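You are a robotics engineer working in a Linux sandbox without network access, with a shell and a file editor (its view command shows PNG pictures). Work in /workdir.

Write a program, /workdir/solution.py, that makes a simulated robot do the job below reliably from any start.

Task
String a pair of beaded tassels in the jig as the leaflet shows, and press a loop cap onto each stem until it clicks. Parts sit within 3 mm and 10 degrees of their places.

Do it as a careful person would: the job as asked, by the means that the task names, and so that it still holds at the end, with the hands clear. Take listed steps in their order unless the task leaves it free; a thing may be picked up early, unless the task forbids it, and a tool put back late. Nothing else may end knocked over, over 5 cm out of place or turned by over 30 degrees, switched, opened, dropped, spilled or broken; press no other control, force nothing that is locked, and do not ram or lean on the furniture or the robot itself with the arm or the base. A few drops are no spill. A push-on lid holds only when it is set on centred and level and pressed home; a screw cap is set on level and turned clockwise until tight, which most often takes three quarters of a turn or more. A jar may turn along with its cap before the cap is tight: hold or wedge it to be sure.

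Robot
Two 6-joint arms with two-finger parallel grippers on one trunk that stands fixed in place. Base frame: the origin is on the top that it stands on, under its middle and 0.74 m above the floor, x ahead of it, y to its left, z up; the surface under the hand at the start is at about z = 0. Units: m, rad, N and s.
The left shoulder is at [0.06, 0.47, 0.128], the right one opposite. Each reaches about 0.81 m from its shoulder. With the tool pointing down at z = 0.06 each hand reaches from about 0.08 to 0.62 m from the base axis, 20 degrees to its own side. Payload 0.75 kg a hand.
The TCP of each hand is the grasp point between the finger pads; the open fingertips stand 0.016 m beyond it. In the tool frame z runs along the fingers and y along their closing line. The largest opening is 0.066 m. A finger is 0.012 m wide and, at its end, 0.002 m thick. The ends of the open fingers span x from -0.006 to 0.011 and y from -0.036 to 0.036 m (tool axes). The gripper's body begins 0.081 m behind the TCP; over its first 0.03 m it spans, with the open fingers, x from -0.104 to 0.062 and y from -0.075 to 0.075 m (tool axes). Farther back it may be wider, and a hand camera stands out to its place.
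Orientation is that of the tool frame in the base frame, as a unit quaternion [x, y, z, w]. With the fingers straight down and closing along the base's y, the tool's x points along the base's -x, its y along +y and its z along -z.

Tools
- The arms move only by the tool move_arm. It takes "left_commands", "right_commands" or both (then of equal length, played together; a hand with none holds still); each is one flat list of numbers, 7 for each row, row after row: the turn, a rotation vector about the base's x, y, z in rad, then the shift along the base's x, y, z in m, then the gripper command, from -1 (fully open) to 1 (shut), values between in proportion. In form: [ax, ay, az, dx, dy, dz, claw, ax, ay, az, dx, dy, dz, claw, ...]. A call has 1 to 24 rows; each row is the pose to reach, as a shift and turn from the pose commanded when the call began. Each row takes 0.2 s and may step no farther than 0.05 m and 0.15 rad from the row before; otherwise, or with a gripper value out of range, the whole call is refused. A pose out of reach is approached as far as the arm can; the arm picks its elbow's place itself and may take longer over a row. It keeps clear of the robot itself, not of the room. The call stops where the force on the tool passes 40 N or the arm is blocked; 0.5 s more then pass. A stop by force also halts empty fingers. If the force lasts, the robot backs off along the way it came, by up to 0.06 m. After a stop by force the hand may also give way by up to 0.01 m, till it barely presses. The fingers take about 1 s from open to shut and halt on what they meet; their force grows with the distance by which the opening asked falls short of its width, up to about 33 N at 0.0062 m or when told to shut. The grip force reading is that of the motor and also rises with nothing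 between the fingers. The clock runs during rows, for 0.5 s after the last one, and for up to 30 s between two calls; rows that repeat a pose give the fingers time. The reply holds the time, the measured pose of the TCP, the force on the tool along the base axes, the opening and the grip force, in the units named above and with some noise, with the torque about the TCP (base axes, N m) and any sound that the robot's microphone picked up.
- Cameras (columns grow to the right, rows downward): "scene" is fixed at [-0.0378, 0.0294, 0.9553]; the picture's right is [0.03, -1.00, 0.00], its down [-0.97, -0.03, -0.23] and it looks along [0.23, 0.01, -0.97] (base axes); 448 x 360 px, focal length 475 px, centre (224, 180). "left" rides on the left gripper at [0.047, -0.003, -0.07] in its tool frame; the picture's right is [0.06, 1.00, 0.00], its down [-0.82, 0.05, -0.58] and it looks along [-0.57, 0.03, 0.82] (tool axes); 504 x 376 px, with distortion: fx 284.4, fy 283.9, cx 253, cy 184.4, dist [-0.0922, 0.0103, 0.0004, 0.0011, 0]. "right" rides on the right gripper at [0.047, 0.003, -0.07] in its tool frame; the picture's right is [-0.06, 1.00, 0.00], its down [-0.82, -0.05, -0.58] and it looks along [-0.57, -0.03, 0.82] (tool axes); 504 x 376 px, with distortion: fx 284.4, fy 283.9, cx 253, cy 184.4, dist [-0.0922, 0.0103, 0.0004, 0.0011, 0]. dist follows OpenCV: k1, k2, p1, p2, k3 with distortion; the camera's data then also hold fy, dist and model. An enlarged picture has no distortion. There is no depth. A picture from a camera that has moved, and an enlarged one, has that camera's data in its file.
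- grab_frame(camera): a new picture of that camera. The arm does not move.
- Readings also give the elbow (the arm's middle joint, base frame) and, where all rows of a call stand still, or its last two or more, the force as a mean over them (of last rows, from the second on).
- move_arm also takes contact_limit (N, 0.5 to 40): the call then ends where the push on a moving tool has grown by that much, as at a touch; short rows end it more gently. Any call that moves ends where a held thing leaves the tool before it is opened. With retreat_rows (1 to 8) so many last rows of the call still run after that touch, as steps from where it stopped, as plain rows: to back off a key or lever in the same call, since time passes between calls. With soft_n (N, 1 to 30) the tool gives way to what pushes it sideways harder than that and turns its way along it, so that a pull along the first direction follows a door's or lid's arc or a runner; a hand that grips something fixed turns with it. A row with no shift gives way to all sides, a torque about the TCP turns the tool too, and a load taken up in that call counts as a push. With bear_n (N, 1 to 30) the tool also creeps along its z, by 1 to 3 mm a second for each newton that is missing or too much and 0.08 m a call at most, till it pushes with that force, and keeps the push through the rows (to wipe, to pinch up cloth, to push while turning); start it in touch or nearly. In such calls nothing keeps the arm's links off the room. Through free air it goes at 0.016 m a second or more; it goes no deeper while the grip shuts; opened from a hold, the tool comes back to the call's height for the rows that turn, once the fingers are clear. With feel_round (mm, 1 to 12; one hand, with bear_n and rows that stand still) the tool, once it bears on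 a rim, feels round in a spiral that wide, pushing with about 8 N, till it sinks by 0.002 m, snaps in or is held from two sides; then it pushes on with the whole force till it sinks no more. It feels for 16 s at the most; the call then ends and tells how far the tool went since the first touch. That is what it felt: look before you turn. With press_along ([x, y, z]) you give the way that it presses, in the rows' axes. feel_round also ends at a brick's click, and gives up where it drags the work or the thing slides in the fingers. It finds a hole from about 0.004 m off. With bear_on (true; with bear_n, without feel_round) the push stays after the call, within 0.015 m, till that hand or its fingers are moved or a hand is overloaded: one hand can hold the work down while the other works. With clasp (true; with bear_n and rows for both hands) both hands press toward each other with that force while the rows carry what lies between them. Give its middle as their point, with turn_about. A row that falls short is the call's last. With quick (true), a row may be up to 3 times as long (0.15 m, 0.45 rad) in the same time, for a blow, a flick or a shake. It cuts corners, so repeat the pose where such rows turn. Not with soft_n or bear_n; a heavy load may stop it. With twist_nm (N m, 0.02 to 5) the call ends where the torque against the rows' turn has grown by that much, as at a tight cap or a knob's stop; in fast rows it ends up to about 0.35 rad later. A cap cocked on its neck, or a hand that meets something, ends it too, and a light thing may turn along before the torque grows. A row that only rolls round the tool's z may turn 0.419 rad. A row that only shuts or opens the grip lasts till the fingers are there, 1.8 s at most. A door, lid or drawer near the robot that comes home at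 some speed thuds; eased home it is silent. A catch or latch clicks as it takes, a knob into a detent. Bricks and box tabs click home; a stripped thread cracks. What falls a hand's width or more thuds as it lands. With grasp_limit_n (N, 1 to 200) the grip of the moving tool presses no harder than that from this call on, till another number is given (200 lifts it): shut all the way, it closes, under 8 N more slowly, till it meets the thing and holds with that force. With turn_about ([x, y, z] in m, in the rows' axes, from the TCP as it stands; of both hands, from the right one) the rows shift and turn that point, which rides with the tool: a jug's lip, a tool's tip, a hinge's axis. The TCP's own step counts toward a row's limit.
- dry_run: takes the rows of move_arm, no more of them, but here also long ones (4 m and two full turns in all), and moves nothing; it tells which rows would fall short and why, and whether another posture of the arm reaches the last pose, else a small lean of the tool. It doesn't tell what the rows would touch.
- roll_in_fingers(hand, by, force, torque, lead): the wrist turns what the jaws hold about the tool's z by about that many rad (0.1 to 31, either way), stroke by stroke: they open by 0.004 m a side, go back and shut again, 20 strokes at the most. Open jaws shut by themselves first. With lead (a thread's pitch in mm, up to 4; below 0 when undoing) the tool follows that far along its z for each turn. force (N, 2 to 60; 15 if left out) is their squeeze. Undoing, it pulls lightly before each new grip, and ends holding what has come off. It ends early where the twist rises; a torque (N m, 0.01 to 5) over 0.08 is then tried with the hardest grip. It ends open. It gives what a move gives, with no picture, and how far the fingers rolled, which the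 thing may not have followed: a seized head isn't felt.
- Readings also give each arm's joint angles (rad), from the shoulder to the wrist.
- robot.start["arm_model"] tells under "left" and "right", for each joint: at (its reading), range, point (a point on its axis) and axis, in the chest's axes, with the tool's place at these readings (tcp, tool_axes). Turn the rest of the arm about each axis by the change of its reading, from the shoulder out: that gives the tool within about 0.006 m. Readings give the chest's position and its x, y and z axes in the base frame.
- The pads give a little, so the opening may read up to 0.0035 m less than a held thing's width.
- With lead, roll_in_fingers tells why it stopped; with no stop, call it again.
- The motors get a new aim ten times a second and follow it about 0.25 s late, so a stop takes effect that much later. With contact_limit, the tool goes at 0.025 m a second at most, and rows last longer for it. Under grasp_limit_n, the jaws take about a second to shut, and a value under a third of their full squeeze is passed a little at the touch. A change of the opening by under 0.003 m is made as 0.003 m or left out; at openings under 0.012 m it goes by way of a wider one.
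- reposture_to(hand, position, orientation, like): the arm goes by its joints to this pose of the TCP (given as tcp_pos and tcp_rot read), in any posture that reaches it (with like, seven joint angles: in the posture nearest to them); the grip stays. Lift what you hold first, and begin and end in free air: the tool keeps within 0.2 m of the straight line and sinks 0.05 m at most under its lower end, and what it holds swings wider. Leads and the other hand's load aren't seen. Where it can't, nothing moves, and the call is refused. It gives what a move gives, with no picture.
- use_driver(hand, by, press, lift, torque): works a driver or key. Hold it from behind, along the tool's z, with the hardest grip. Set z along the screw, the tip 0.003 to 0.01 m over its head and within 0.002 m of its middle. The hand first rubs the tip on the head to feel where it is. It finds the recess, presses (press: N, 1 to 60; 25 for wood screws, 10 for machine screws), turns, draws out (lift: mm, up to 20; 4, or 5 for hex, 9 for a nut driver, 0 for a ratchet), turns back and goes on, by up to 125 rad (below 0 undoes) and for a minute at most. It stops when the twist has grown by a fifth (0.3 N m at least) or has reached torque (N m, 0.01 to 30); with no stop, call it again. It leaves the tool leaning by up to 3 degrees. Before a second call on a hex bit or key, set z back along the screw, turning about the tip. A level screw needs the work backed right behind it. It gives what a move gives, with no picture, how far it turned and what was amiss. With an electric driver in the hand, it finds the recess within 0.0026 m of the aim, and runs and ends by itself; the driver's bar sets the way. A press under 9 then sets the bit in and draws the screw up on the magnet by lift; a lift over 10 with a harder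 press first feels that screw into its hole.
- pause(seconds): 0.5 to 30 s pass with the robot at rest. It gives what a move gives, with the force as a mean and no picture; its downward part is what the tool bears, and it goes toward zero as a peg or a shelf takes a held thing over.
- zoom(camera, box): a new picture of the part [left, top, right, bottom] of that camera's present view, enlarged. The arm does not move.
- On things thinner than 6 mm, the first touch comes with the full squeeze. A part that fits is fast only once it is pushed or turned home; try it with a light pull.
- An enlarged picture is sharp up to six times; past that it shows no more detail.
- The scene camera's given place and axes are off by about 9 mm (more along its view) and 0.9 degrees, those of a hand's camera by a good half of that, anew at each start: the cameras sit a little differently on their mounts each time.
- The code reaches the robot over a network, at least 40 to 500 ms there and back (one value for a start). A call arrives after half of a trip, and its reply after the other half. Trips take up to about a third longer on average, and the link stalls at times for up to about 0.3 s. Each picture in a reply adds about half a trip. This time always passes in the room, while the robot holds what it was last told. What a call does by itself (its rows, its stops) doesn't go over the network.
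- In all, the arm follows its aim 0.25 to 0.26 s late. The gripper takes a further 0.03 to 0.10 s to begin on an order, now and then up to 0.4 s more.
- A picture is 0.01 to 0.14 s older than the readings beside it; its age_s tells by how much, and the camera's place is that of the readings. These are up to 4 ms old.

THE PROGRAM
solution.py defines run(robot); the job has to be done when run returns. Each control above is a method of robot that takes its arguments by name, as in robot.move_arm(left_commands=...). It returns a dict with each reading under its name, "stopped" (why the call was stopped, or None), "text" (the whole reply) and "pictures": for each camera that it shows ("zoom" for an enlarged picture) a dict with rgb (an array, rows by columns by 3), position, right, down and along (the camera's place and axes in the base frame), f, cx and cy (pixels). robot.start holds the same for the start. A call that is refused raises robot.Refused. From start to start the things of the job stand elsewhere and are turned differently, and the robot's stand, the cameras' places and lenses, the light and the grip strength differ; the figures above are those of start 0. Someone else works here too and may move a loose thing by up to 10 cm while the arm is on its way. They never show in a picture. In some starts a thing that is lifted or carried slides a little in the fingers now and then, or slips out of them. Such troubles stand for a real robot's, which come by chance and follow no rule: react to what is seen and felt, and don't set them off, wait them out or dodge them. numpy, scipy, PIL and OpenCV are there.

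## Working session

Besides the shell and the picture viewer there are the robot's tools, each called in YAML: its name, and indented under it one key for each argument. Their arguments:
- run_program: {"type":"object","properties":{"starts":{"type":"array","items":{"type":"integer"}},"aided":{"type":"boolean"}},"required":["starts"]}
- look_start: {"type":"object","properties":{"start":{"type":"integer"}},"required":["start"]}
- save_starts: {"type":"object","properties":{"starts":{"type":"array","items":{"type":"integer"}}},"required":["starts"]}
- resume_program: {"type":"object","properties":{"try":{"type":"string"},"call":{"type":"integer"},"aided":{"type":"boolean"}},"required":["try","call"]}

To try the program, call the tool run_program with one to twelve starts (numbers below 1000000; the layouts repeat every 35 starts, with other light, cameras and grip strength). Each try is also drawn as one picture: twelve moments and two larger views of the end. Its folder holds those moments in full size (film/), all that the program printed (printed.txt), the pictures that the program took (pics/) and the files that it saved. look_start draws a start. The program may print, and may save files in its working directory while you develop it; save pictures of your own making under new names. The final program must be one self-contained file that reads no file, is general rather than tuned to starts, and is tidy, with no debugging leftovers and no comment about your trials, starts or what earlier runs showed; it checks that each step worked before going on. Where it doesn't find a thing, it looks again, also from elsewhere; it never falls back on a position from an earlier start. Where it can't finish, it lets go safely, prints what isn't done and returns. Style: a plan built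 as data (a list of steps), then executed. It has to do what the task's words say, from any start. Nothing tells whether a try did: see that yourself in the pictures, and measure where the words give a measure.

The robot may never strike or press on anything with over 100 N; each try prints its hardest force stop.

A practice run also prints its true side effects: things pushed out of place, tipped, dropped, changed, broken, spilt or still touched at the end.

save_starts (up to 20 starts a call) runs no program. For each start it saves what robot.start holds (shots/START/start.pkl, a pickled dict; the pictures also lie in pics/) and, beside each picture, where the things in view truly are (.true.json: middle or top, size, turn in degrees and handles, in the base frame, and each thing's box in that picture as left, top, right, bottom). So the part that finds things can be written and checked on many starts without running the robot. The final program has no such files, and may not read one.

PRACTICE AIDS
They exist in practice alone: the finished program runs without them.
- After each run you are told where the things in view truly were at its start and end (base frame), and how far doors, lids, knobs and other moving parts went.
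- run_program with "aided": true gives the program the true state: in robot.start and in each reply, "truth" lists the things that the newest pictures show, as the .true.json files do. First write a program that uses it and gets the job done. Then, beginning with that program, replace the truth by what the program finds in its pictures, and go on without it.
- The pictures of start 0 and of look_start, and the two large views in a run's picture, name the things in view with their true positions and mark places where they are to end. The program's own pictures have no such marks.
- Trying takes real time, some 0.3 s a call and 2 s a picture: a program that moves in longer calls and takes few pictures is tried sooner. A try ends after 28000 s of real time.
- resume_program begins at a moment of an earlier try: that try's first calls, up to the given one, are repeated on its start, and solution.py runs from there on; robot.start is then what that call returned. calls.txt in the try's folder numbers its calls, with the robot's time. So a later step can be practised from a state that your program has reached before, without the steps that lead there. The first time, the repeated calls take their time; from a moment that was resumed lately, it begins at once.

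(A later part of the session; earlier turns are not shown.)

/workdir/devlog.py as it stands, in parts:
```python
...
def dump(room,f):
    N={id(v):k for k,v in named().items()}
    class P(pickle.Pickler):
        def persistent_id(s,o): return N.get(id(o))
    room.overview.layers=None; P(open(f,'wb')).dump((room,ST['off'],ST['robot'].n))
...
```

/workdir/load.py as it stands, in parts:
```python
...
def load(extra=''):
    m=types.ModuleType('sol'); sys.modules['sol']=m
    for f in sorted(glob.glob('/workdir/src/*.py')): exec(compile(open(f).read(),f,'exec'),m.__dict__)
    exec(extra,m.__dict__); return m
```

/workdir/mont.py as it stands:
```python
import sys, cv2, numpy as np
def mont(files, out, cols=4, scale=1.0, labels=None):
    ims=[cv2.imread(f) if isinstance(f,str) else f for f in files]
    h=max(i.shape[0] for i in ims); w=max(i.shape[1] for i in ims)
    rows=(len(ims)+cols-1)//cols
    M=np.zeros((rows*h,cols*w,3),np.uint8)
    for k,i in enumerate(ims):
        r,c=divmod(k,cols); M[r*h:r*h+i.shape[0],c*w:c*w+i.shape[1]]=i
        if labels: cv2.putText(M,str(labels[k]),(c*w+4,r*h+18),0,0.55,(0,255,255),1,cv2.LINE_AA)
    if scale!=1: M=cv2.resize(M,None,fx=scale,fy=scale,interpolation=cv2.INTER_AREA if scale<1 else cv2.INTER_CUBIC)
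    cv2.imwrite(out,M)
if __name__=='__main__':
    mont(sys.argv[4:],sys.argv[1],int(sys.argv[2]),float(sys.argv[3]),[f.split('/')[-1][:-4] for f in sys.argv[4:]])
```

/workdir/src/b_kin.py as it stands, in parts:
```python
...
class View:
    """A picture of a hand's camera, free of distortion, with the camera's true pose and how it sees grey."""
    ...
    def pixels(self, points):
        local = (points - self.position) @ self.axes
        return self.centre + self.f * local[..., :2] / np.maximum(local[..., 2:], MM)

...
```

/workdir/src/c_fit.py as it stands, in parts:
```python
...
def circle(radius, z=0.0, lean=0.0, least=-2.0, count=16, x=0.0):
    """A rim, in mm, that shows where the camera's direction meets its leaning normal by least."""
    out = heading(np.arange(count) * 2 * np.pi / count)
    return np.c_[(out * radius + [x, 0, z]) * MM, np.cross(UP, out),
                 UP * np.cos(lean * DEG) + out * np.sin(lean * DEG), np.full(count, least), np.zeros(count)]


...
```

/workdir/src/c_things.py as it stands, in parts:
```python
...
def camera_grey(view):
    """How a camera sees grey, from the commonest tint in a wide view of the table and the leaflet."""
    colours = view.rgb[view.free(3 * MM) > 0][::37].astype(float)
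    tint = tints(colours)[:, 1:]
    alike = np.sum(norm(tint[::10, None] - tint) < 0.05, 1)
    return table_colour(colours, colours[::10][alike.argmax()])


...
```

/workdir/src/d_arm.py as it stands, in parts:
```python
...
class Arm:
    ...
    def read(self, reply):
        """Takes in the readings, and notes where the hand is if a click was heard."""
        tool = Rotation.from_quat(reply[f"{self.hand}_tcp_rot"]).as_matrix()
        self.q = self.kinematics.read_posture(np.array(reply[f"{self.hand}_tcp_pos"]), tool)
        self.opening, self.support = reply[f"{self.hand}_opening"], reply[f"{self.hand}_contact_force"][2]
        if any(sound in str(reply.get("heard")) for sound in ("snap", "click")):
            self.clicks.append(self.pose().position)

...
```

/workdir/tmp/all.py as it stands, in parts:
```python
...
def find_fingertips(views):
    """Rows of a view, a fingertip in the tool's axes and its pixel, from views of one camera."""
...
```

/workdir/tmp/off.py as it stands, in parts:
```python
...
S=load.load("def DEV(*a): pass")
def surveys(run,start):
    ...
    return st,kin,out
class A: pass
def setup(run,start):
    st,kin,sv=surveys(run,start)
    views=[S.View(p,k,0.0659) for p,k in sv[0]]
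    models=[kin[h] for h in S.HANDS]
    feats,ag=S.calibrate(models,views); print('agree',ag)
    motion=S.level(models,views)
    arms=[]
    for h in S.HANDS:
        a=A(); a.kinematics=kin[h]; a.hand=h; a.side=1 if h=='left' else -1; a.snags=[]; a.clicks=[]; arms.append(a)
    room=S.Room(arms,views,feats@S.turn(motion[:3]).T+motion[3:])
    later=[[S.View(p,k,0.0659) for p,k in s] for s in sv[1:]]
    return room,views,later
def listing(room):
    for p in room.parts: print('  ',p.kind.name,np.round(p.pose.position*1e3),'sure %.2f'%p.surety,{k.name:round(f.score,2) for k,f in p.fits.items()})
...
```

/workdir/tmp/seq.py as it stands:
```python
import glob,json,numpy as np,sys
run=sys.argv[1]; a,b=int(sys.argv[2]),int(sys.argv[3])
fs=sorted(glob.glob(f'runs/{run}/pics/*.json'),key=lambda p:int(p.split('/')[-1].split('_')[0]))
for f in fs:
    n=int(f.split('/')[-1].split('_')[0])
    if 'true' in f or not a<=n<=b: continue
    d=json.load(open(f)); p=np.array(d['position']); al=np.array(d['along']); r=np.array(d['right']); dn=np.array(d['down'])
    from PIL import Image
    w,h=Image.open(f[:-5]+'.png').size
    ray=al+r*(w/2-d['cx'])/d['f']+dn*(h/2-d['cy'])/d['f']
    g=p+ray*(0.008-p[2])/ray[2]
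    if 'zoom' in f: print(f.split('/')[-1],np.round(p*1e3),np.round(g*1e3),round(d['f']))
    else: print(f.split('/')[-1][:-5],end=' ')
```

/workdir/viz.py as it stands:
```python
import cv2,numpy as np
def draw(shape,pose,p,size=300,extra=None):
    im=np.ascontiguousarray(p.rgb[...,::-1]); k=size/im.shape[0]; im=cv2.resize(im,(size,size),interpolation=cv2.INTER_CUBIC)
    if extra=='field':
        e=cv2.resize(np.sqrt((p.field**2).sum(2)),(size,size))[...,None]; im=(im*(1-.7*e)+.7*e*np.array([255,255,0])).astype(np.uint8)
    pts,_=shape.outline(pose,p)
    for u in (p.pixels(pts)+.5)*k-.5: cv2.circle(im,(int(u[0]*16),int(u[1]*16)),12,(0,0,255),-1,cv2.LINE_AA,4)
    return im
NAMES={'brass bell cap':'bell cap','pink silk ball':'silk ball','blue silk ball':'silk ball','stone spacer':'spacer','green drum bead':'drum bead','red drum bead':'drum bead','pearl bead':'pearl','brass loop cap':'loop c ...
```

```bash
cd /workdir; cat src/d_arm.py; cat src/b_kin.py; cat load.py; cat mk.sh build.sh
```

```text
# ---------------------------------------------------------------- arm control

WIDEST = 66 * MM
# How far each joint's aim has to lead before friction lets it follow.
FRICTION = np.array([2.5, 12, 6.5, 1.5, 3, 3]) / 1000
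STIFFNESS = np.array([43, 265, 227, 10.4, 37, 10.4])
# An upward force on the hand, in N, that friction alone does not explain.
TOUCH = 8


class Arm:
    """Moves one arm by its joints and takes its camera's pictures."""

    def __init__(self, robot, hand):
        self.robot, self.hand = robot, hand
        self.side = 1 if hand == "left" else -1
        self.kinematics, self.clicks, self.snags = Kinematics(robot.start, hand), [], []
        self.read(robot.start)
        self.camera = View(robot.start["pictures"][hand], self.kinematics, self.opening)
        self.grey = camera_grey(self.camera)
        self.distortion = robot.start["pictures"][hand]["dist"][0]
        self.aim, self.sag, self.slack = self.q.copy(), np.zeros(6), np.zeros(6)
        self.jaws, self.load = WIDEST, None

    def read(self, reply):
        """Takes in the readings, and notes where the hand is if a click was heard."""
        tool = Rotation.from_quat(reply[f"{self.hand}_tcp_rot"]).as_matrix()
        self.q = self.kinematics.read_posture(np.array(reply[f"{self.hand}_tcp_pos"]), tool)
        self.opening, self.support = reply[f"{self.hand}_opening"], reply[f"{self.hand}_contact_force"][2]
        if any(sound in str(reply.get("heard")) for sound in ("snap", "click")):
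            self.clicks.append(self.pose().position)

    def pose(self):
        return Pose(*self.kinematics.chain(self.q)[:2])

    def is_holding(self):
        return self.load is not None and self.opening > max(self.load[0].width / 3, 0.6 * MM)

    def check_load(self):
        if self.load and not self.is_holding():
            raise Trouble(f"the {self.load[0].name} has left the fingers")

    def spheres(self):
        """Spheres, in the tool's axes, that cover the hand and what it holds."""
        if self.load:
            return np.vstack([hand_spheres(self.opening), load_spheres(*self.load)])
        return hand_spheres(max(self.jaws, self.opening))

    def lead(self):
        return self.sag + FRICTION * self.slack

    def rows(self, route, pace=1.0):
        """Aims, row by row, that take the arm through the route's postures despite sag and friction."""
        posts, paces = [self.aim], []
        for here, goal in zip([self.q, *route], route):
            self.slack += (np.sign(goal - here) - self.slack) * np.minimum(np.abs(goal - here) / 0.002, 1)
            posts += [here + self.lead(), goal + self.lead()]
            paces += [1.0, pace]
        posts = np.array(posts)
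        tcp, tool = self.kinematics.read_chain(np.linspace(posts[:-1], posts[1:], 7))[:2]
        shift, twist = norm(np.diff(tcp, axis=0)), norm(np.diff(tool, axis=0).reshape(6, -1, 9)) / np.sqrt(2)
        cost = np.max([shift.max(0) / 0.0078, twist.max(0) / 0.0235, np.abs(np.diff(posts, axis=0)).max(1) / 0.22], 0)
        cost = np.r_[0, np.cumsum(cost / paces + 1e-6)]
        count = int(np.ceil(cost[-1] + 0.5))
        marks = cost[-1] * np.minimum(np.arange(1, count + 2) / (count - 0.5), 1)
        return list(np.array([np.interp(marks, cost, joint) for joint in posts.T]).T)

    def commands(self, rows):
        start, chain = self.kinematics.read_chain(self.aim), self.kinematics.read_chain(np.array(rows))
        claw = np.full(len(rows), np.clip(1 - 2 * self.jaws / WIDEST, -1, 1))
        return np.c_[turn_of(chain.tool @ start.tool.T), chain.tcp - start.tcp, claw].ravel().tolist()

    def line(self, goal):
        """Postures along the straight way from the present pose to another."""
        here = self.pose()
        shift, twist = goal.position - here.position, turn_of(goal.axes @ here.axes.T)
        count = 1 + int(max(norm(shift) / 0.012, norm(twist) / 0.1))
        shares = np.arange(1, count + 1)[:, None] / count
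        return list(self.kinematics.posture(here.position + shares * shift, turn(shares * twist) @ here.axes))

    def follow(self, route, pace=1.0):
        """Goes through free air."""
        follow_together({self: route}, pace)

    def lift(self, height, pace=0.5):
        """Goes straight up, as far as the arm can."""
        with contextlib.suppress(Halt):
            self.follow(self.line(shifted(self.pose(), UP * height)), pace)

    def glide(self, goal, pace):
        """Goes straight to a pose, perhaps in touch with something; returns why it was halted, or None."""
        return play({self: self.rows(self.line(goal), pace)})

    def settle(self, goal, point, tolerance, pace=0.25, tries=5):
        """Goes straight to a pose and mends it till a point of the tool is near enough to its place."""
        for _ in range(tries):
            self.follow(self.line(goal), pace)
            if norm(self.miss(goal, point) / tolerance) < 1 or self.support > 1.5 * TOUCH:
                break

    def miss(self, goal, point):
        here = self.pose()
        return here.position - goal.position + (here.axes - goal.axes) @ point

    def push(self, goal, point, force):
        """Bears with a force on something that holds a point of the tool at its place in a pose."""
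        q = self.kinematics.posture(*goal)
        chain = self.kinematics.chain(q)
        pivots = np.array([self.kinematics.shoulder] * 2 + [chain.elbow] + [chain.wrist] * 3)
        give = np.cross(chain.axes, goal.position + goal.axes @ point - pivots) @ force / STIFFNESS
        aim = q + self.sag + give + FRICTION * np.tanh(give / 0.004)
        return play({self: list(np.linspace(self.aim, aim, 3)[1:])})

    def set_jaws(self, width, **options):
        self.jaws = width
        play({self: [self.aim]}, **options)

    def sight(self, q):
        """The view that the camera would have in a posture."""
        view = copy.copy(self.camera)
        view.q, view.opening = q, self.opening
        view.place()
        return view

    def look(self):
        reply = self.robot.grab_frame(camera=self.hand)
        return View(reply["pictures"][self.hand], self.kinematics, self.opening, self.grey)

    def zoom(self, point, radius):
        """An enlarged view of a point's surroundings."""
        view, size = self.sight(self.q), np.array(self.camera.rgb.shape[1::-1])
        off = np.clip(view.pixels(point), 0, size) - view.centre
        middle = view.centre + off * (1 + self.distortion * np.sum(np.square(off / view.f)))
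        span = size * np.clip(2 * radius * view.f / max(view.depth(point), MM) / size[1], 1 / 6, 0.9)
        corner = np.clip(middle - span / 2, 0, size - span)
        reply = self.robot.zoom(camera=self.hand, box=[int(v) for v in (*corner, *(corner + span))])
        return View(reply["pictures"]["zoom"], self.kinematics, self.opening, self.grey)


def play(rows, **options):
    """Plays rows of aims on one arm or both; returns why they were halted, or None."""
    count = max(map(len, rows.values()))
    rows = {arm: own + [own[-1]] * (count - len(own)) for arm, own in rows.items()}
    for first in range(0, count, 24):
        batch = {arm: own[first:first + 24] for arm, own in rows.items()}
        lists = {f"{arm.hand}_commands": arm.commands(own) for arm, own in batch.items()}
        robot = next(iter(rows)).robot
        try:
            reply = robot.move_arm(**lists, **options)
        except robot.Refused as refusal:
            raise Trouble(f"a move was refused: {refusal}") from refusal
        halt = reply["stopped"] or next((line for line in reply["text"].splitlines() if "out of reach" in line), None)
        for arm, own in batch.items():
            arm.read(reply)
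            arm.aim = arm.q if halt else own[-1]
        if halt:
            return halt
    return None


def follow_together(routes, pace=1.0):
    """Takes one arm or both through free air, and learns their sag from where they come to rest."""
    halt = play({arm: arm.rows(route, pace) for arm, route in routes.items()})
    for arm, route in routes.items():
        arm.check_load()
        if halt:
            arm.snags.append(arm.q)
        else:
            arm.sag = arm.sag + (0.6 if len(route) == 1 and pace < 0.5 else 1) * (arm.aim - arm.q - arm.lead())
    if halt:
        raise Halt(f"a move was halted ({halt})")


# ---------------------------------------------------------------- arm model

JOINTS = [0, 1, 3, 4, 5, 6]
# Errors of an arm's readings: joint zeros, base turn and shift, camera turn and shift.
ERROR_SPREAD = np.repeat([0.01, 0.04, 0.008, 0.005, 0.007, 0.004], 3)
Chain = namedtuple("Chain", "tcp tool elbow wrist axes")


class Kinematics:
    """One arm: where its motors say it is, and where that truly is."""

    def __init__(self, start, hand):
        model = start["arm_model"][hand]
        points = np.array(model["point"])[JOINTS] + start["chest position"]
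        tcp = np.add(model["tcp"], start["chest position"])
        tool = Rotation.from_matrix(np.array(model["tool_axes"]).T).as_matrix()
        self.limits = np.array(model["range"])[JOINTS]
        self.shoulder = points[1]
        forward, bone = unit(np.cross(model["axis"][1], UP)), points[2] - points[1]
        self.upper_arm = np.array([bone @ forward, 0, bone[2]]) @ about(1, model["at"][1])
        self.forearm, self.hand = norm(points[4] - points[2]), norm(tcp - points[4])
        position, axes = camera_pose(start["pictures"][hand])
        self.mount = (position - tcp) @ tool, tool.T @ axes
        self.errors = np.zeros(len(ERROR_SPREAD))

    def read_chain(self, q):
        """The arm as its motors tell it, for one posture or a stack of them."""
        links = [about(2, -q[..., 0])]
        for i, (axis, sense) in enumerate([(1, 1), (1, 1), (2, -1), (1, 1), (2, -1)], 1):
            links.append(links[-1] @ about(axis, sense * q[..., i]))
        elbow = self.shoulder + links[1] @ self.upper_arm
        wrist = elbow + links[2][..., 2] * self.forearm
        axes = [-links[0][..., 2], links[1][..., 1], links[2][..., 1],
                -links[3][..., 2], links[4][..., 1], -links[5][..., 2]]
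        return Chain(wrist + links[5][..., 2] * self.hand, links[5], elbow, wrist, np.stack(axes, -2))

    def read_posture(self, tcp, tool):
        """Inverse of read_chain, with the elbow up; out of reach, the arm is stretched."""
        x, y, z = np.moveaxis(tcp - tool[..., 2] * self.hand - self.shoulder, -1, 0)
        out, upper = np.hypot(x, y), norm(self.upper_arm)
        crook = np.arctan2(self.upper_arm[0], self.upper_arm[2])
        cosine = (out ** 2 + z ** 2 - upper ** 2 - self.forearm ** 2) / (2 * upper * self.forearm)
        bend = np.arccos(np.clip(cosine, -1, 1))
        rise = np.arctan2(out, z) - np.arctan2(self.forearm * np.sin(bend), upper + self.forearm * np.cos(bend))
        m = about(1, -rise - bend) @ about(2, -np.arctan2(y, x)) @ tool
        return np.stack([-np.arctan2(y, x), rise - crook, bend + crook,
                         -np.arctan2(m[..., 1, 2], m[..., 0, 2]), np.arccos(np.clip(m[..., 2, 2], -1, 1)),
                         -np.arctan2(m[..., 2, 1], -m[..., 2, 0])], -1)

    def base(self):
        lean = turn(self.errors[6:9])
        return lean, self.shoulder + self.errors[9:12] - lean @ self.shoulder

    def chain(self, q):
        """The arm as it truly is."""
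        (lean, shift), read = self.base(), self.read_chain(q + self.errors[:6])
        tcp, elbow, wrist = (point @ lean.T + shift for point in (read.tcp, read.elbow, read.wrist))
        return Chain(tcp, lean @ read.tool, elbow, wrist, read.axes @ lean.T)

    def posture(self, tcp, tool):
        """Joint readings that truly put the tool at a pose."""
        lean, shift = self.base()
        return self.read_posture((tcp - shift) @ lean, lean.T @ tool) - self.errors[:6]

    def carry(self, rotation, shift):
        """Expresses the arm in another frame."""
        lean = rotation @ self.base()[0]
        self.errors[9:12] = rotation @ (self.shoulder + self.errors[9:12]) + shift - self.shoulder
        self.errors[6:9] = turn_of(lean)

    def camera_in_tool(self):
        return self.mount[0] + self.errors[15:18], turn(self.errors[12:15]) @ self.mount[1]

    def camera_twists(self, q):
        """Turn and shift of the camera for a unit of each error."""
        chain, none, each = self.chain(q), np.zeros((3, 3)), np.eye(3)
        position = chain.tcp + chain.tool @ self.camera_in_tool()[0]
        pivots = np.array([self.shoulder] * 2 + [chain.elbow] + [chain.wrist] * 3)
        return np.vstack([np.c_[chain.axes, np.cross(chain.axes, position - pivots)],
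                          np.c_[each, np.cross(each, position - self.shoulder)], np.c_[none, each],
                          np.c_[chain.tool.T, none], np.c_[none, chain.tool.T]])


# ---------------------------------------------------------------- pictures

# Corners of a finger in the tool's axes, y counted outward from half the opening; the tip first.
FINGER = np.array([(8.7, 0, 15.3), (-1, 0, 16), (8.7, 1.7, 15.3), (-1, 1.7, 16), (-29, 6, -50), (22, 5, -40),
                   (-26, 26, -42), (19, 23, -32), (30, 6, -50), (30, 28, -50), (-29, 28, -55)]) * MM


def finger_points(corners, side, opening):
    return (corners + Y * opening / 2) * [1, side, 1]


def camera_pose(picture):
    axes = np.c_[picture["right"], picture["down"], picture["along"]]
    return np.array(picture["position"], float), Rotation.from_matrix(axes).as_matrix()


def sample(image, pixels):
    """Bilinear values at rows of pixels; zero outside."""
    return cv2.remap(image, pixels.astype(np.float32), None, cv2.INTER_LINEAR)


class View:
    """A picture of a hand's camera, free of distortion, with the camera's true pose and how it sees grey."""

    def __init__(self, picture, kinematics, opening, grey=None):
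        self.kinematics, self.opening, self.grey = kinematics, opening, grey
        self.rgb, self.f = np.ascontiguousarray(picture["rgb"]), float(picture["f"])
        self.centre = np.array([picture["cx"], picture["cy"]]) - 0.5
        if picture.get("dist") is not None:
            lens = self.lens()
            lens[1, 1] = picture.get("fy", self.f)
            maps = cv2.initUndistortRectifyMap(lens, np.array(picture["dist"], float), None, self.lens(),
                                               self.rgb.shape[1::-1], cv2.CV_32FC1)
            self.rgb = cv2.remap(self.rgb, *maps, cv2.INTER_CUBIC, borderMode=cv2.BORDER_REPLICATE)
        position, axes = camera_pose(picture)
        tool = axes @ kinematics.mount[1].T
        self.q = kinematics.read_posture(position - tool @ kinematics.mount[0], tool)
        self.place()

    def place(self):
        self.tcp, self.tool = self.kinematics.chain(self.q)[:2]
        position, axes = self.kinematics.camera_in_tool()
        self.position, self.axes = self.tcp + self.tool @ position, self.tool @ axes

    def in_tool(self):
        """The same view with the tool's axes as its frame."""
        view = copy.copy(self)
        view.tcp, view.tool = np.zeros(3), np.eye(3)
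        view.position, view.axes = self.kinematics.camera_in_tool()
        return view

    def lens(self):
        return np.array([[self.f, 0, self.centre[0]], [0, self.f, self.centre[1]], [0, 0, 1]])

    def depth(self, points):
        return (points - self.position) @ self.axes[:, 2]

    def pixels(self, points):
        local = (points - self.position) @ self.axes
        return self.centre + self.f * local[..., :2] / np.maximum(local[..., 2:], MM)

    def rays(self, pixels):
        flat = (np.asarray(pixels, float) - self.centre) / self.f
        return unit(np.concatenate([flat, np.ones_like(flat[..., :1])], -1) @ self.axes.T)

    def shift_rates(self, points):
        """Pixels that each point moves for a unit of shift along x, y and z."""
        local = (points - self.position) @ self.axes
        rates = self.axes.T[:2] - local[:, :2, None] / local[:, 2:, None] * self.axes[:, 2]
        return rates * self.f / local[:, 2:, None]

    def free(self, margin):
        """1 where no finger hides the picture."""
        mask = np.ones(self.rgb.shape[:2], np.uint8)
        for side in (-1, 1):
            corners = self.pixels(self.tcp + finger_points(FINGER, side, self.opening) @ self.tool.T)
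            hull = cv2.convexHull(np.round(corners).astype(np.int32))
            cv2.fillConvexPoly(mask, hull, 0)
            cv2.polylines(mask, [hull], True, 0, 1 + int(2 * margin * self.f / 0.09))
        return mask

    def shows(self, points, margin=2 * MM):
        return sample(self.free(margin), self.pixels(np.reshape(points, (1, -1, 3))))[0] > 0
import glob,sys,types
def load(extra=''):
    m=types.ModuleType('sol'); sys.modules['sol']=m
    for f in sorted(glob.glob('/workdir/src/*.py')): exec(compile(open(f).read(),f,'exec'),m.__dict__)
    exec(extra,m.__dict__); return m
cat > /workdir/solution.py <<F
import sys; sys.path.insert(0,'/workdir'); sys.dont_write_bytecode=True
import rec, $1
def run(robot): $1.main(rec.Rec(robot))
F
cd /workdir; cat src/*.py | grep -v '# dev$' > solution.py
python3 -c "import ast;ast.parse(open('/workdir/solution.py').read())" && echo built $(wc -l < solution.py) lines; grep -n "DEV" solution.py
awk 'length>120{print FILENAME": "FNR": "length}' solution.py
```

```bash
cd /workdir; export PYTHONPATH=.:tmp:$PYTHONPATH; cat > tmp/e.py <<'E'
import re
s=open('tmp/off.py').read()
s=s.replace("""class A: pass
""","""class A: pass
def pic(run,name):
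    f=f'runs/{run}/pics/{name}.json'; p=json.load(open(f)); p['rgb']=cv2.imread(f[:-5]+'.png')[...,::-1].copy(); return p
""")
s=s.replace("""    views=[S.View(p,k,0.0659) for p,k in sv[0]]
""","""    greys={kin[h]:S.camera_grey(S.View(st['pictures'][h],kin[h],0.0659)) for h in S.HANDS}
    views=[S.View(p,k,0.0659,greys[k]) for p,k in sv[0]]
""")
s=s.replace("a.clicks=[]; arms.append(a)\n    room=","a.clicks=[]; a.grey=greys[kin[h]]; arms.append(a)\n    room=")
s=s.replace("later=[[S.View(p,k,0.0659) for","later=[[S.View(p,k,0.0659,greys[k]) for")
open('tmp/off.py','w').write(s)
E
python3 tmp/e.py; cat > tmp/t271.py <<'E'
from off import *
run,start=sys.argv[1],int(sys.argv[1].split('start')[1])
room,views,later=setup(run,start)
listing(room); print([a.grey for a in room.arms]); print([a.kinematics.errors.round(3) for a in room.arms])
room.overview.layers=None
pickle.dump((room,views),open(f'tmp/room{start}.pkl','wb'))
E
(python3 tmp/t271.py 053_start271 > tmp/o1.txt 2>&1 &) ; python3 tmp/t271.py 053_start275 > tmp/o2.txt 2>&1; sleep 5; cat tmp/o1.txt tmp/o2.txt; cat devlog.py | head -80
```

```text
agree [np.int64(1832), np.int64(424)]
   tassel [313. 260.  37.] sure 1.00 {'tassel': np.float64(0.48), 'silk ball': np.float64(0.37)}
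   silk ball [384. 210.   9.] sure 1.00 {'tassel': np.float64(0.22), 'silk ball': np.float64(0.55)}
   bell cap [287. 201.  14.] sure 1.00 {'bell cap': np.float64(0.52), 'loop cap': np.float64(0.25)}
   spare bead [259. 146.  16.] sure 1.00 {'spare bead': np.float64(0.53)}
   stone spacer [203. 215.  11.] sure 1.00 {'stone spacer': np.float64(0.46), 'pearl': np.float64(0.33)}
   stone spacer [266. 295.   2.] sure 0.97 {'stone spacer': np.float64(0.39), 'pearl': np.float64(0.34)}
   pearl [166. 238.   5.] sure 0.84 {'stone spacer': np.float64(0.3), 'pearl': np.float64(0.34)}
   drum bead [216. 272.  16.] sure 0.68 {'drum bead': np.float64(0.27)}
   loop cap [219. 112.   6.] sure 0.67 {'bell cap': np.float64(0.19), 'loop cap': np.float64(0.3)}
   pearl [ 152. -205.    9.] sure 0.63 {'stone spacer': np.float64(0.21), 'pearl': np.float64(0.28)}
   bell cap [ 264. -309.   10.] sure 0.54 {'bell cap': np.float64(0.21), 'loop cap': np.float64(0.13)}
   pearl [ 196. -167.   15.] sure 0.53 {'stone spacer': np.float64(0.22), 'pearl': np.float64(0.19)}
   stone spacer [388. 236.   0.] sure 0.53 {'stone spacer': np.float64(0.27), 'pearl': np.float64(0.23)}
   silk ball [ 226. -225.   22.] sure 0.52 {'tassel': np.float64(0.17), 'silk ball': np.float64(0.21)}
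   silk ball [ 319. -284.   19.] sure 0.48 {'tassel': np.float64(0.17), 'silk ball': np.float64(0.19)}
   spare bead [ 260. -164.   21.] sure 0.41 {'spare bead': np.float64(0.16)}
   pearl [ 106. -369.   18.] sure 0.36 {'stone spacer': np.float64(0.19), 'pearl': np.float64(0.24)}
[array([146., 136., 121.]), array([139., 138., 128.])]
[array([ 0.008, -0.01 , -0.01 , -0.091, -0.03 , -0.043,  0.012,  0.015,
       -0.004, -0.006, -0.009, -0.   , -0.002,  0.003, -0.001, -0.   ,
       -0.002,  0.005]), array([ 0.018,  0.005,  0.032, -0.063, -0.004,  0.199,  0.01 , -0.007,
       -0.012,  0.007,  0.006,  0.002,  0.022,  0.052,  0.245, -0.007,
        0.013, -0.025])]
agree [np.int64(1743), np.int64(1153)]
   silk ball [ 206. -151.   16.] sure 1.00 {'tassel': np.float64(0.28), 'silk ball': np.float64(0.57)}
   silk ball [305. 262.  15.] sure 1.00 {'tassel': np.float64(0.18), 'silk ball': np.float64(0.49)}
   tassel [304. 318.  37.] sure 1.00 {'tassel': np.float64(0.49), 'silk ball': np.float64(0.3)}
   tassel [ 306. -242.   37.] sure 1.00 {'tassel': np.float64(0.5), 'silk ball': np.float64(0.41)}
   bell cap [ 250. -241.   14.] sure 1.00 {'bell cap': np.float64(0.48), 'loop cap': np.float64(0.27)}
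   bell cap [184. 243.  11.] sure 1.00 {'bell cap': np.float64(0.43), 'loop cap': np.float64(0.24)}
   spare bead [249. 205.  16.] sure 1.00 {'spare bead': np.float64(0.54)}
   stone spacer [238. 263.  12.] sure 1.00 {'stone spacer': np.float64(0.47), 'pearl': np.float64(0.34)}
   stone spacer [ 309. -131.   11.] sure 1.00 {'stone spacer': np.float64(0.49), 'pearl': np.float64(0.36)}
   stone spacer [265. -71.   3.] sure 0.89 {'stone spacer': np.float64(0.36), 'pearl': np.float64(0.34)}
   pearl [ 88. 286.   6.] sure 0.84 {'stone spacer': np.float64(0.27), 'pearl': np.float64(0.34)}
   pearl [ 194. -240.   14.] sure 0.82 {'stone spacer': np.float64(0.29), 'pearl': np.float64(0.36)}
   loop cap [ 276. -190.   13.] sure 0.77 {'bell cap': np.float64(0.23), 'loop cap': np.float64(0.31)}
   drum bead [192. 317.  18.] sure 0.77 {'drum bead': np.float64(0.31)}
   spare bead [ 254. -132.   18.] sure 0.67 {'spare bead': np.float64(0.27)}
   drum bead [ 316. -193.   19.] sure 0.67 {'drum bead': np.float64(0.27)}
   loop cap [212. 360.   5.] sure 0.62 {'stone spacer': np.float64(0.22), 'pearl': np.float64(0.2), 'bell cap': np.float64(0.21), 'loop cap': np.float64(0.38)}
   stone spacer [ 435. -165.    9.] sure 0.61 {'stone spacer': np.float64(0.34), 'pearl': np.float64(0.23)}
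   pearl [341. 186.   6.] sure 0.54 {'stone spacer': np.float64(0.24), 'pearl': np.float64(0.27)}
   stone spacer [205. -40.  18.] sure 0.42 {'stone spacer': np.float64(0.29), 'pearl': np.float64(0.27)}
   stone spacer [255. -38.  17.] sure 0.42 {'stone spacer': np.float64(0.31), 'pearl': np.float64(0.28)}
[array([152., 145., 131.]), array([132., 127., 116.])]
[array([-0.005, -0.002, -0.005, -0.   ,  0.034, -0.079,  0.001,  0.004,
        0.002,  0.   ,  0.004, -0.001,  0.005,  0.   ,  0.002, -0.002,
        0.007, -0.002]), array([ 0.009, -0.002, -0.004, -0.059,  0.023,  0.044,  0.001,  0.009,
       -0.002,  0.004, -0.002,  0.   ,  0.005, -0.004, -0.006, -0.001,
       -0.005,  0.004])]
"""development only: prints and pictures"""
import sys,numpy as np,cv2,time,pickle
import sol; from sol import *
from viz import draw
np.set_printoptions(precision=1,suppress=True,linewidth=200)
ST={'n':0,'robot':None,'off':np.zeros(3),'t0':time.time()}
def out(*a):
    r=ST['robot']
    if 'f' not in ST: ST['f']=open('dev.txt','w')
    print(f'[{r.n} {r.clock:.0f}s {time.time()-ST["t0"]:.0f}r]',*a,file=ST['f'],flush=True)
def save(tag,im):
    ST['n']+=1; cv2.putText(im,f"{ST['n']} {tag}",(3,14),0,.45,(0,255,255),1,cv2.LINE_AA); cv2.imwrite(f"d{ST['n']:03d}_{tag.split()[0]}.jpg",im)
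def near_truth(p,r=.03):
    T=ST['robot'].last.get('truth',[]); return [(t['name'].split()[-2][:5],*[int(round(v)) for v in (np.array(t['centre'])+ST['off']-p)*1e3],t['tilt']) for t in T if norm((np.array(t['centre'])+ST['off']-p)[:2])<r and 'jig' not in t['name']]
def name_of(sh): return next((k.name for k in KINDS.values() if k.shape is sh),'tassel' if sh is TASSEL_OUTLINE else 'loop cap' if sh is LOOPED_CAP else 'socket' if sh is SOCKET else 'rod')
def DEV(tag,*a):
    r=ST['robot']
    if tag in('examine','held','target'):
        sh,f,view,g=a[:4]; nm=name_of(sh)
        c=f.position+(f.axes[:,2]*.04 if sh is TASSEL and tag=='examine' else 0); rad=(.1 if tag=='examine' else .04) if sh is TASSEL else sh.extent+5*MM
        save(f'{tag} {nm} {f.score:.2f}',draw(sh,f,patch(view,c,rad),220))
        tilt=f'pitch {np.arctan2(f.axes[0,2],-f.axes[2,2])/DEG:.0f} roll {np.arcsin(f.axes[1,2])/DEG:.0f}' if tag=='held' else f'tilt {angle_between(f.axes[:,2],UP)/DEG:.0f}'
        out(tag,nm,f'#{ST["n"]} {f.score:.2f} at',f.position*1e3,'moved',(f.position-g.position)*1e3,f'turned {angle_between(f.axes[:,2],g.axes[:,2])/DEG:.0f}' if tag=='held' else '',tilt,*([near_truth(f.position,.012),{k.name[:5]:round(x.evidence) for k,x in a[4].fits.items()},len(a[4].views)] if tag=='examine' else []),f'loop {np.arctan2(f.axes[1,0],f.axes[0,0])/DEG%180:.0f}' if sh is LOOPED_CAP and tag=='target' else '',*a[5:])
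        with open('views.pkl','ab') as fh:
            v=copy.copy(view); v.rgb=cv2.imencode('.png',view.rgb)[1]; pickle.dump((ST['n'],tag,nm,tuple(f),v,tuple(g),r.last.get('truth',[]),ST['off']),fh)
    elif tag=='stock':
        room=a[0]; j=[t for t in r.start.get('truth',[]) if 'jig' in t['name']]
        if j: ST['off']=(room.jig.position-j[0]['centre'])*[1,1,0]
        out(tag,'jig',room.jig.position*1e3,f'yaw {np.arctan2(room.jig.axes[1,0],room.jig.axes[0,0])/DEG%180:.0f} off',ST['off']*1e3,' '.join(f'{p.kind.name[:5]}({p.pose.position[0]*1e3:.0f},{p.pose.position[1]*1e3:.0f}){p.surety:.1f}' for p in room.parts))
    elif tag=='pick':
        p,b=a; out(tag,p.kind.name,p.pose.position*1e3,f'known {p.known}',b.arm.hand,f'direct {b.direct} cost {b.cost:.1f}')
    elif tag=='grasp':
        arm,g=a; out(tag,'miss',arm.miss(g.tool,PAD_SPOTS[1])*1e3,f'cost {g.cost:.1f} jaws {g.jaws*1e3:.0f} tilt {angle_between(g.tool.axes[:,2],-UP)/DEG:.0f} pitch {np.arctan2(g.held.axes[0,2],-g.held.axes[2,2])/DEG:.0f} spot',g.held.position*1e3)
    elif tag=='shut':
        arm,=a; out(tag,f'opening {arm.opening*1e3:.1f} force',r.last[arm.hand+'_finger_force'],r.last['stopped'] or '')
    elif tag in('hover','down'):
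        arm,g,e=a; out(tag,'miss',arm.miss(g,e)*1e3,'F',r.last[arm.hand+'_contact_force'],f'op {arm.opening*1e3:.1f}',r.last['stopped'] or '',r.last.get('heard',''))
    elif tag=='done':
        arm,stem=a; out(tag,near_truth(stem.socket*[1,1,0])[-3:])
    elif tag=='STEP':
        room,step=a; i=next(i for i,x in enumerate(PLAN) if x is step); out(tag,i,step.words,step.stem); dump(room,f'state{i}.pkl')
    elif tag=='TROUBLE' and not isinstance(a[0],Trouble):
        import traceback; out(tag,*traceback.format_exception(a[0]))
    else: out(tag,*a)
    ST['troubles']=ST.get('troubles',0)+(tag=='TROUBLE')
    if ST['troubles']>ST.get('allowed',6) or time.time()-ST['t0']>ST.get('limit',9000): out('GUARD'); raise Guard()
class Guard(Exception): pass
def named(): return {'robot':ST['robot'],**KINDS}
def dump(room,f):
    N={id(v):k for k,v in named().items()}
    class P(pickle.Pickler):
        def persistent_id(s,o): return N.get(id(o))
    room.overview.layers=None; P(open(f,'wb')).dump((room,ST['off'],ST['robot'].n))
def restore(f):
    class U(pickle.Unpickler):
        def persistent_load(s,k): return named()[k]
    room,ST['off'],n=U(open(f,'rb')).load(); ST['robot'].n=n; ST['robot'].last=ST['robot'].start; return room
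sol.DEV=DEV
```

```bash
cd /workdir; cat src/c_cal.py; ls tmp/cal | wc -l; ls tmp/*.py; python3 tmp/seq.py 053_start275 0 2000 | grep zoom | awk '{print}' | sed 's/.* \([0-9]*_zoom\)/\1/' | awk '{gsub(/[\[\]]/," "); if ($5>300 && $5<380 && $6>140 && $6<215) print}'
```

```text
# ---------------------------------------------------------------- calibration

def picture_features(view):
    grey = cv2.cvtColor(view.rgb, cv2.COLOR_RGB2GRAY)
    sift = cv2.SIFT_create(700, contrastThreshold=0.015, enable_precise_upscale=True)
    keys, codes = sift.detectAndCompute(grey, view.free(5 * MM))
    if len(keys) < 2:
        return np.zeros((0, 2)), np.zeros((0, 128), np.float32)
    return np.array([key.pt for key in keys]), np.sqrt(codes / codes.sum(1, keepdims=True))


def matched_features(views):
    """Rows of: first view, its feature, second view, its feature. Also each view's features."""
    features = [picture_features(view) for view in views]
    matches = []
    for i, j in itertools.combinations(range(len(views)), 2):
        likeness = features[i][1] @ features[j][1].T
        if min(likeness.shape) < 2:
            continue
        best, top = likeness.argmax(1), np.partition(likeness, -2, axis=1)
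        mutual = likeness.argmax(0)[best] == np.arange(len(best))
        matches += [(i, k, j, best[k])
                    for k in np.flatnonzero(mutual & (1 - top[:, -1] < 0.6 * (1 - top[:, -2])))]
    return np.array(matches), [spots for spots, _ in features]


def feature_tracks(matches, spots):
    """Joins matches into tracks; gives the track, the view and the pixel of each sighting."""
    group = {}
    for i, a, j, b in matches:
        joined = group.get((i, a), {(i, a)}) | group.get((j, b), {(j, b)})
        if len({view for view, _ in joined}) == len(joined):
            group.update(dict.fromkeys(joined, joined))
    tracks = {id(members): members for members in group.values()}.values()
    rows = np.array([(n, i, *spots[i][k]) for n, track in enumerate(tracks) for i, k in track])
    return rows[:, 0].astype(int), rows[:, 1].astype(int), rows[:, 2:]


def sum_by(index, values, count):
    total = np.zeros((count,) + values.shape[1:])
    np.add.at(total, index, values)
    return total


def find_fingertips(views):
    """Rows of a view, a fingertip in the tool's axes and its pixel, from views of one camera."""
    grey = np.percentile([view.rgb.mean(2) for view in views], 85, axis=0).astype(np.float32)
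    view, found = views[0], []
    for side in (-1, 1):
        tip = finger_points(FINGER[0], side, view.opening)
        left, top = np.round(view.pixels(view.tcp + view.tool @ tip)).astype(int) - 45
        around = grey[top:top + 90, left:left + 90]
        rows, columns = np.nonzero(around < np.percentile(around, [2, 90]).mean())
        corner = np.argmin(rows + 0.6 * side * columns)
        guess = np.float32([[[left + columns[corner], top + rows[corner]]]])
        found.append((view, tip, cv2.cornerSubPix(grey, guess, (7, 7), (-1, -1), (3, 30, 0.01))[0, 0]))
    return found


def adjust(arms, views, track, seen_in, pixel, tolerance, fingertips):
    """One step of bundle adjustment over the errors of both arms.

    Returns the points and the misfit of each sighting in pixels, both before the step."""
    count, size = track.max() + 1, len(ERROR_SPREAD)
    members = [np.flatnonzero(seen_in == i) for i in range(len(views))]
    rays, origins = np.zeros((len(track), 3)), np.zeros((len(track), 3))
    for view, rows in zip(views, members):
        rays[rows], origins[rows] = view.rays(pixel[rows]), view.position
    off = np.eye(3) - rays[:, :, None] * rays[:, None, :]
    points = np.linalg.solve(sum_by(track, off, count) + 1e-9 * np.eye(3),
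                             sum_by(track, off @ origins[..., None], count))[..., 0]
    misfit, by_point = np.zeros((len(track), 2)), np.zeros((len(track), 2, 3))
    by_error = np.zeros((len(track), 2, 2 * size))
    for view, rows in zip(views, members):
        seen = points[track[rows]]
        ahead = (view.depth(seen) > 0.1) & (view.depth(seen) < 1.0)
        misfit[rows] = np.where(ahead[:, None], view.pixels(seen) - pixel[rows], 1e3)
        by_point[rows] = view.shift_rates(seen) * ahead[:, None, None]
        twists = view.kinematics.camera_twists(view.q)
        motion = np.cross(twists[:, :3], (seen - view.position)[:, None]) + twists[:, 3:]
        first = arms.index(view.kinematics) * size
        by_error[rows, :, first:first + size] = -by_point[rows] @ motion.transpose(0, 2, 1)
    worst = np.zeros(count)
    np.maximum.at(worst, track, norm(misfit))
    weight = (1 / (1 + (worst[track] / tolerance) ** 2) / max(0.5, tolerance / 2))[:, None, None]
    by_point, by_error = by_point * weight, by_error * weight
    weighted, transposed = misfit[..., None] * weight, by_point.transpose(0, 2, 1)
    loose = np.linalg.inv(sum_by(track, transposed @ by_point, count) + np.eye(3))
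    by_error -= by_point @ (loose @ sum_by(track, transposed @ by_error, count))[track]
    rows, values = [by_error.reshape(-1, 2 * size)], [weighted.ravel()]
    for n, arm in enumerate(arms):
        block = np.eye(2 * size)[n * size:(n + 1) * size]
        rows.append(block / ERROR_SPREAD[:, None])
        values.append(arm.errors / ERROR_SPREAD)
    for view, in_tool, found in fingertips:
        tip = (view.tcp + view.tool @ in_tool)[None]
        twists = view.kinematics.camera_twists(view.q)[12:18]
        motion = np.cross(twists[:, :3], tip - view.position) + twists[:, 3:]
        first = arms.index(view.kinematics) * size + 12
        rows.append(np.zeros((2, 2 * size)))
        rows[-1][:, first:first + 6] = -3 * view.shift_rates(tip)[0] @ motion.T
        values.append(3 * (view.pixels(tip)[0] - found))
    rows, values = np.vstack(rows), np.concatenate(values)
    step = np.linalg.solve(rows.T @ rows, -rows.T @ values)
    for n, arm in enumerate(arms):
        arm.errors += step[n * size:(n + 1) * size]
    for view in views:
        view.place()
    return points, norm(misfit)


def calibrate(arms, views):
    """Finds the errors of the arms' readings from features that several views share.

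    Returns the features' places and how many sightings of each arm agree with the result."""
    fingertips = [tip for arm in arms for tip in find_fingertips([v for v in views if v.kinematics is arm])]
    matches, spots = matched_features(views)
    track, seen_in = np.repeat(np.arange(len(matches)), 2), matches[:, [0, 2]].ravel()
    pixel = np.array([spots[i][k] for i, k in matches.reshape(-1, 2)])
    for tolerance in (20, 12, 8, 5, 3, 2, 1.5, 1):
        _, misfit = adjust(arms, views, track, seen_in, pixel, tolerance, fingertips)
    track, seen_in, pixel = feature_tracks(matches[misfit.reshape(-1, 2).max(1) < 1.5], spots)
    for tolerance in (2, 1, 0.8, 0.8, 0.8):
        points, misfit = adjust(arms, views, track, seen_in, pixel, tolerance, fingertips)
    good = misfit < 1
    agreeing = [sum(good[seen_in == i].sum() for i, view in enumerate(views) if view.kinematics is arm)
                for arm in arms]
    return points[np.bincount(track, good) >= 3], agreeing
84
tmp/all.py
tmp/cache.py
tmp/cache2.py
tmp/cnt.py
tmp/e.py
tmp/ends.py
tmp/flex.py
tmp/jig.py
tmp/jig2.py
tmp/jm.py
tmp/mkround.py
tmp/off.py
tmp/path.py
tmp/pins.py
tmp/pr.py
tmp/pr2.py
tmp/pr3.py
tmp/pr4.py
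tmp/pr5.py
tmp/seq.py
tmp/sl.py
tmp/stops.py
tmp/t.py
tmp/t1.py
tmp/t2.py
tmp/t210.py
tmp/t216.py
tmp/t216b.py
tmp/t221.py
tmp/t235.py
tmp/t244.py
tmp/t255.py
tmp/t255b.py
tmp/t271.py
tmp/t279.py
tmp/t279b.py
tmp/t279c.py
tmp/t3.py
tmp/t4.py
tmp/t5.py
tmp/t6.py
tmp/t65.py
tmp/t67.py
tmp/t69.py
tmp/t69b.py
tmp/t7.py
tmp/t8.py
tmp/tb.py
tmp/tb2.py
tmp/tball.py
tmp/tblock.py
tmp/tcmp.py
tmp/tends.py
tmp/texam.py
tmp/texam2.py
tmp/tflat.py
tmp/tgrey.py
tmp/tilts.py
tmp/tiperr.py
tmp/troom.py
tmp/tround.py
tmp/tstat.py
tmp/ttas.py
tmp/ttas2.py
tmp/ttas3.py
tmp/tz.py
tmp/tz2.py
tmp/v1.py
tmp/wedge.py
171_zoom.json  171.  23. 274.   333. 182.   8.  1022
631_zoom.json  335.  88.  91.   329. 161.   8.  811
633_zoom.json  318. 135. 129.   323. 168.   8.  883
739_zoom.json  337.  92.  99.   329. 165.   8.  818
744_zoom.json  317. 137. 131.   323. 168.   8.  887
```

```bash
cd /workdir; export PYTHONPATH=.:tmp:$PYTHONPATH; cat > tmp/t271b.py <<'E'
from off import *
import mont
run,start='053_start271',271
st,kin,sv=surveys(run,start)
views=[S.View(p,k,0.0659) for p,k in sv[0]]
ims=[]
for h in S.HANDS:
    own=[v for v in views if v.kinematics is kin[h]]
    grey=np.percentile([v.rgb.mean(2) for v in own],85,axis=0).astype(np.uint8)
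    im=cv2.cvtColor(grey,cv2.COLOR_GRAY2BGR)
    for v,tip,px in S.find_fingertips(own):
        e=v.pixels(v.tcp+v.tool@tip); print(h,e,px)
        cv2.circle(im,tuple(int(x) for x in px),3,(0,0,255),1); cv2.circle(im,tuple(int(x) for x in e),3,(0,255,0),1)
    ims.append(im)
mont.mont(ims,'tmp/m.png',2,1.5)
E
python3 tmp/t271b.py; P=runs/053_start275/pics; python3 mont.py tmp/m2.png 4 0.85 $P/631_zoom.png $P/633_zoom.png $P/739_zoom.png $P/744_zoom.png;  python3 tmp/seq.py 053_start275 560 800
```

```text
left [154.3974485 124.145805 ] [157.38435 131.57083]
left [356.92185697 135.50412587] [367.57007 143.21642]
right [150.25932275 136.18076707] [173.12184 135.86258]
right [352.87044833 125.04666445] [329.  82.]
562_zoom.json [ 172. -113.  112.] [211. -12.   8.] 753
565_zoom.json [ 155. -198.  116.] [ 200. -234.    8.] 833
569_left 570_right 572_left 573_right 575_left 576_right 578_left 579_right 581_left 582_right 584_left 585_right 587_left 588_right 590_left 591_right 593_left 594_right 597_left 598_right 600_left 601_right 603_left 604_right 609_zoom.json [ 93. 319. 123.] [ 80. 283.   8.] 930
613_zoom.json [226. 412. 112.] [207. 362.   8.] 867
616_zoom.json [252. 228.  71.] [251. 127.   8.] 778
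619_zoom.json [318. 403. 106.] [305. 342.   8.] 881
624_zoom.json [334. 357. 133.] [305. 341.   8.] 849
627_zoom.json [152. 267. 107.] [ 97. 281.   8.] 902
631_zoom.json [335.  88.  91.] [329. 161.   8.] 811
633_zoom.json [318. 135. 129.] [323. 168.   8.] 883
638_zoom.json [174. -28. 142.] [214. -31.   8.] 897
643_zoom.json [259. -92. 203.] [203. -29.   8.] 1223
646_zoom.json [140. -97. 113.] [218.   3.   8.] 791
648_zoom.json [ 162. -274.  132.] [ 199. -233.    8.] 889
650_zoom.json [ 366. -195.  128.] [ 438. -159.    8.] 970
654_zoom.json [ 444. -217.  124.] [ 434. -165.    8.] 821
657_zoom.json [280. -27. 131.] [262. -38.   8.] 879
660_zoom.json [286. -79. 138.] [255. -24.   8.] 847
663_zoom.json [ 246. -240.  114.] [ 197. -243.    8.] 854
666_zoom.json [196. 230.  68.] [200. 125.   8.] 784
669_zoom.json [212. 196. 149.] [196. 123.   8.] 987
673_zoom.json [217. 126. 131.] [221. 127.   8.] 920
678_left 679_right 681_left 682_right 684_left 685_right 687_left 688_right 690_left 691_right 693_left 694_right 696_left 697_right 699_left 700_right 702_left 703_right 705_left 706_right 708_left 709_right 711_left 712_right 718_zoom.json [186. 311. 114.] [222. 348.   8.] 856
722_zoom.json [ 52. 242. 120.] [ 90. 270.   8.] 900
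725_zoom.json [316. 296. 121.] [320. 328.   8.] 875
728_zoom.json [249. 301. 125.] [324. 314.   8.] 877
731_zoom.json [ 62. 304. 109.] [ 83. 278.   8.] 882
735_zoom.json [265. 212.  87.] [257. 131.   8.] 787
739_zoom.json [337.  92.  99.] [329. 165.   8.] 818
744_zoom.json [317. 137. 131.] [323. 168.   8.] 887
749_zoom.json [160. -10. 142.] [219. -35.   8.] 901
752_zoom.json [154. -72. 129.] [207. -21.   8.] 803
757_zoom.json [298. -11. 118.] [262. -42.   8.] 815
761_zoom.json [289. -75. 132.] [262. -25.   8.] 860
764_zoom.json [ 186. -248.  140.] [ 198. -239.    8.] 969
767_zoom.json [ 370. -196.  137.] [ 438. -161.    8.] 1002
771_zoom.json [ 446. -218.  124.] [ 434. -164.    8.] 812
776_zoom.json [ 245. -239.  113.] [ 197. -243.    8.] 839
793_zoom.json [ 156. -226.  127.] [ 203. -237.    8.] 872
799_zoom.json [ 162. -222.  130.] [ 219. -242.    8.] 1086
```

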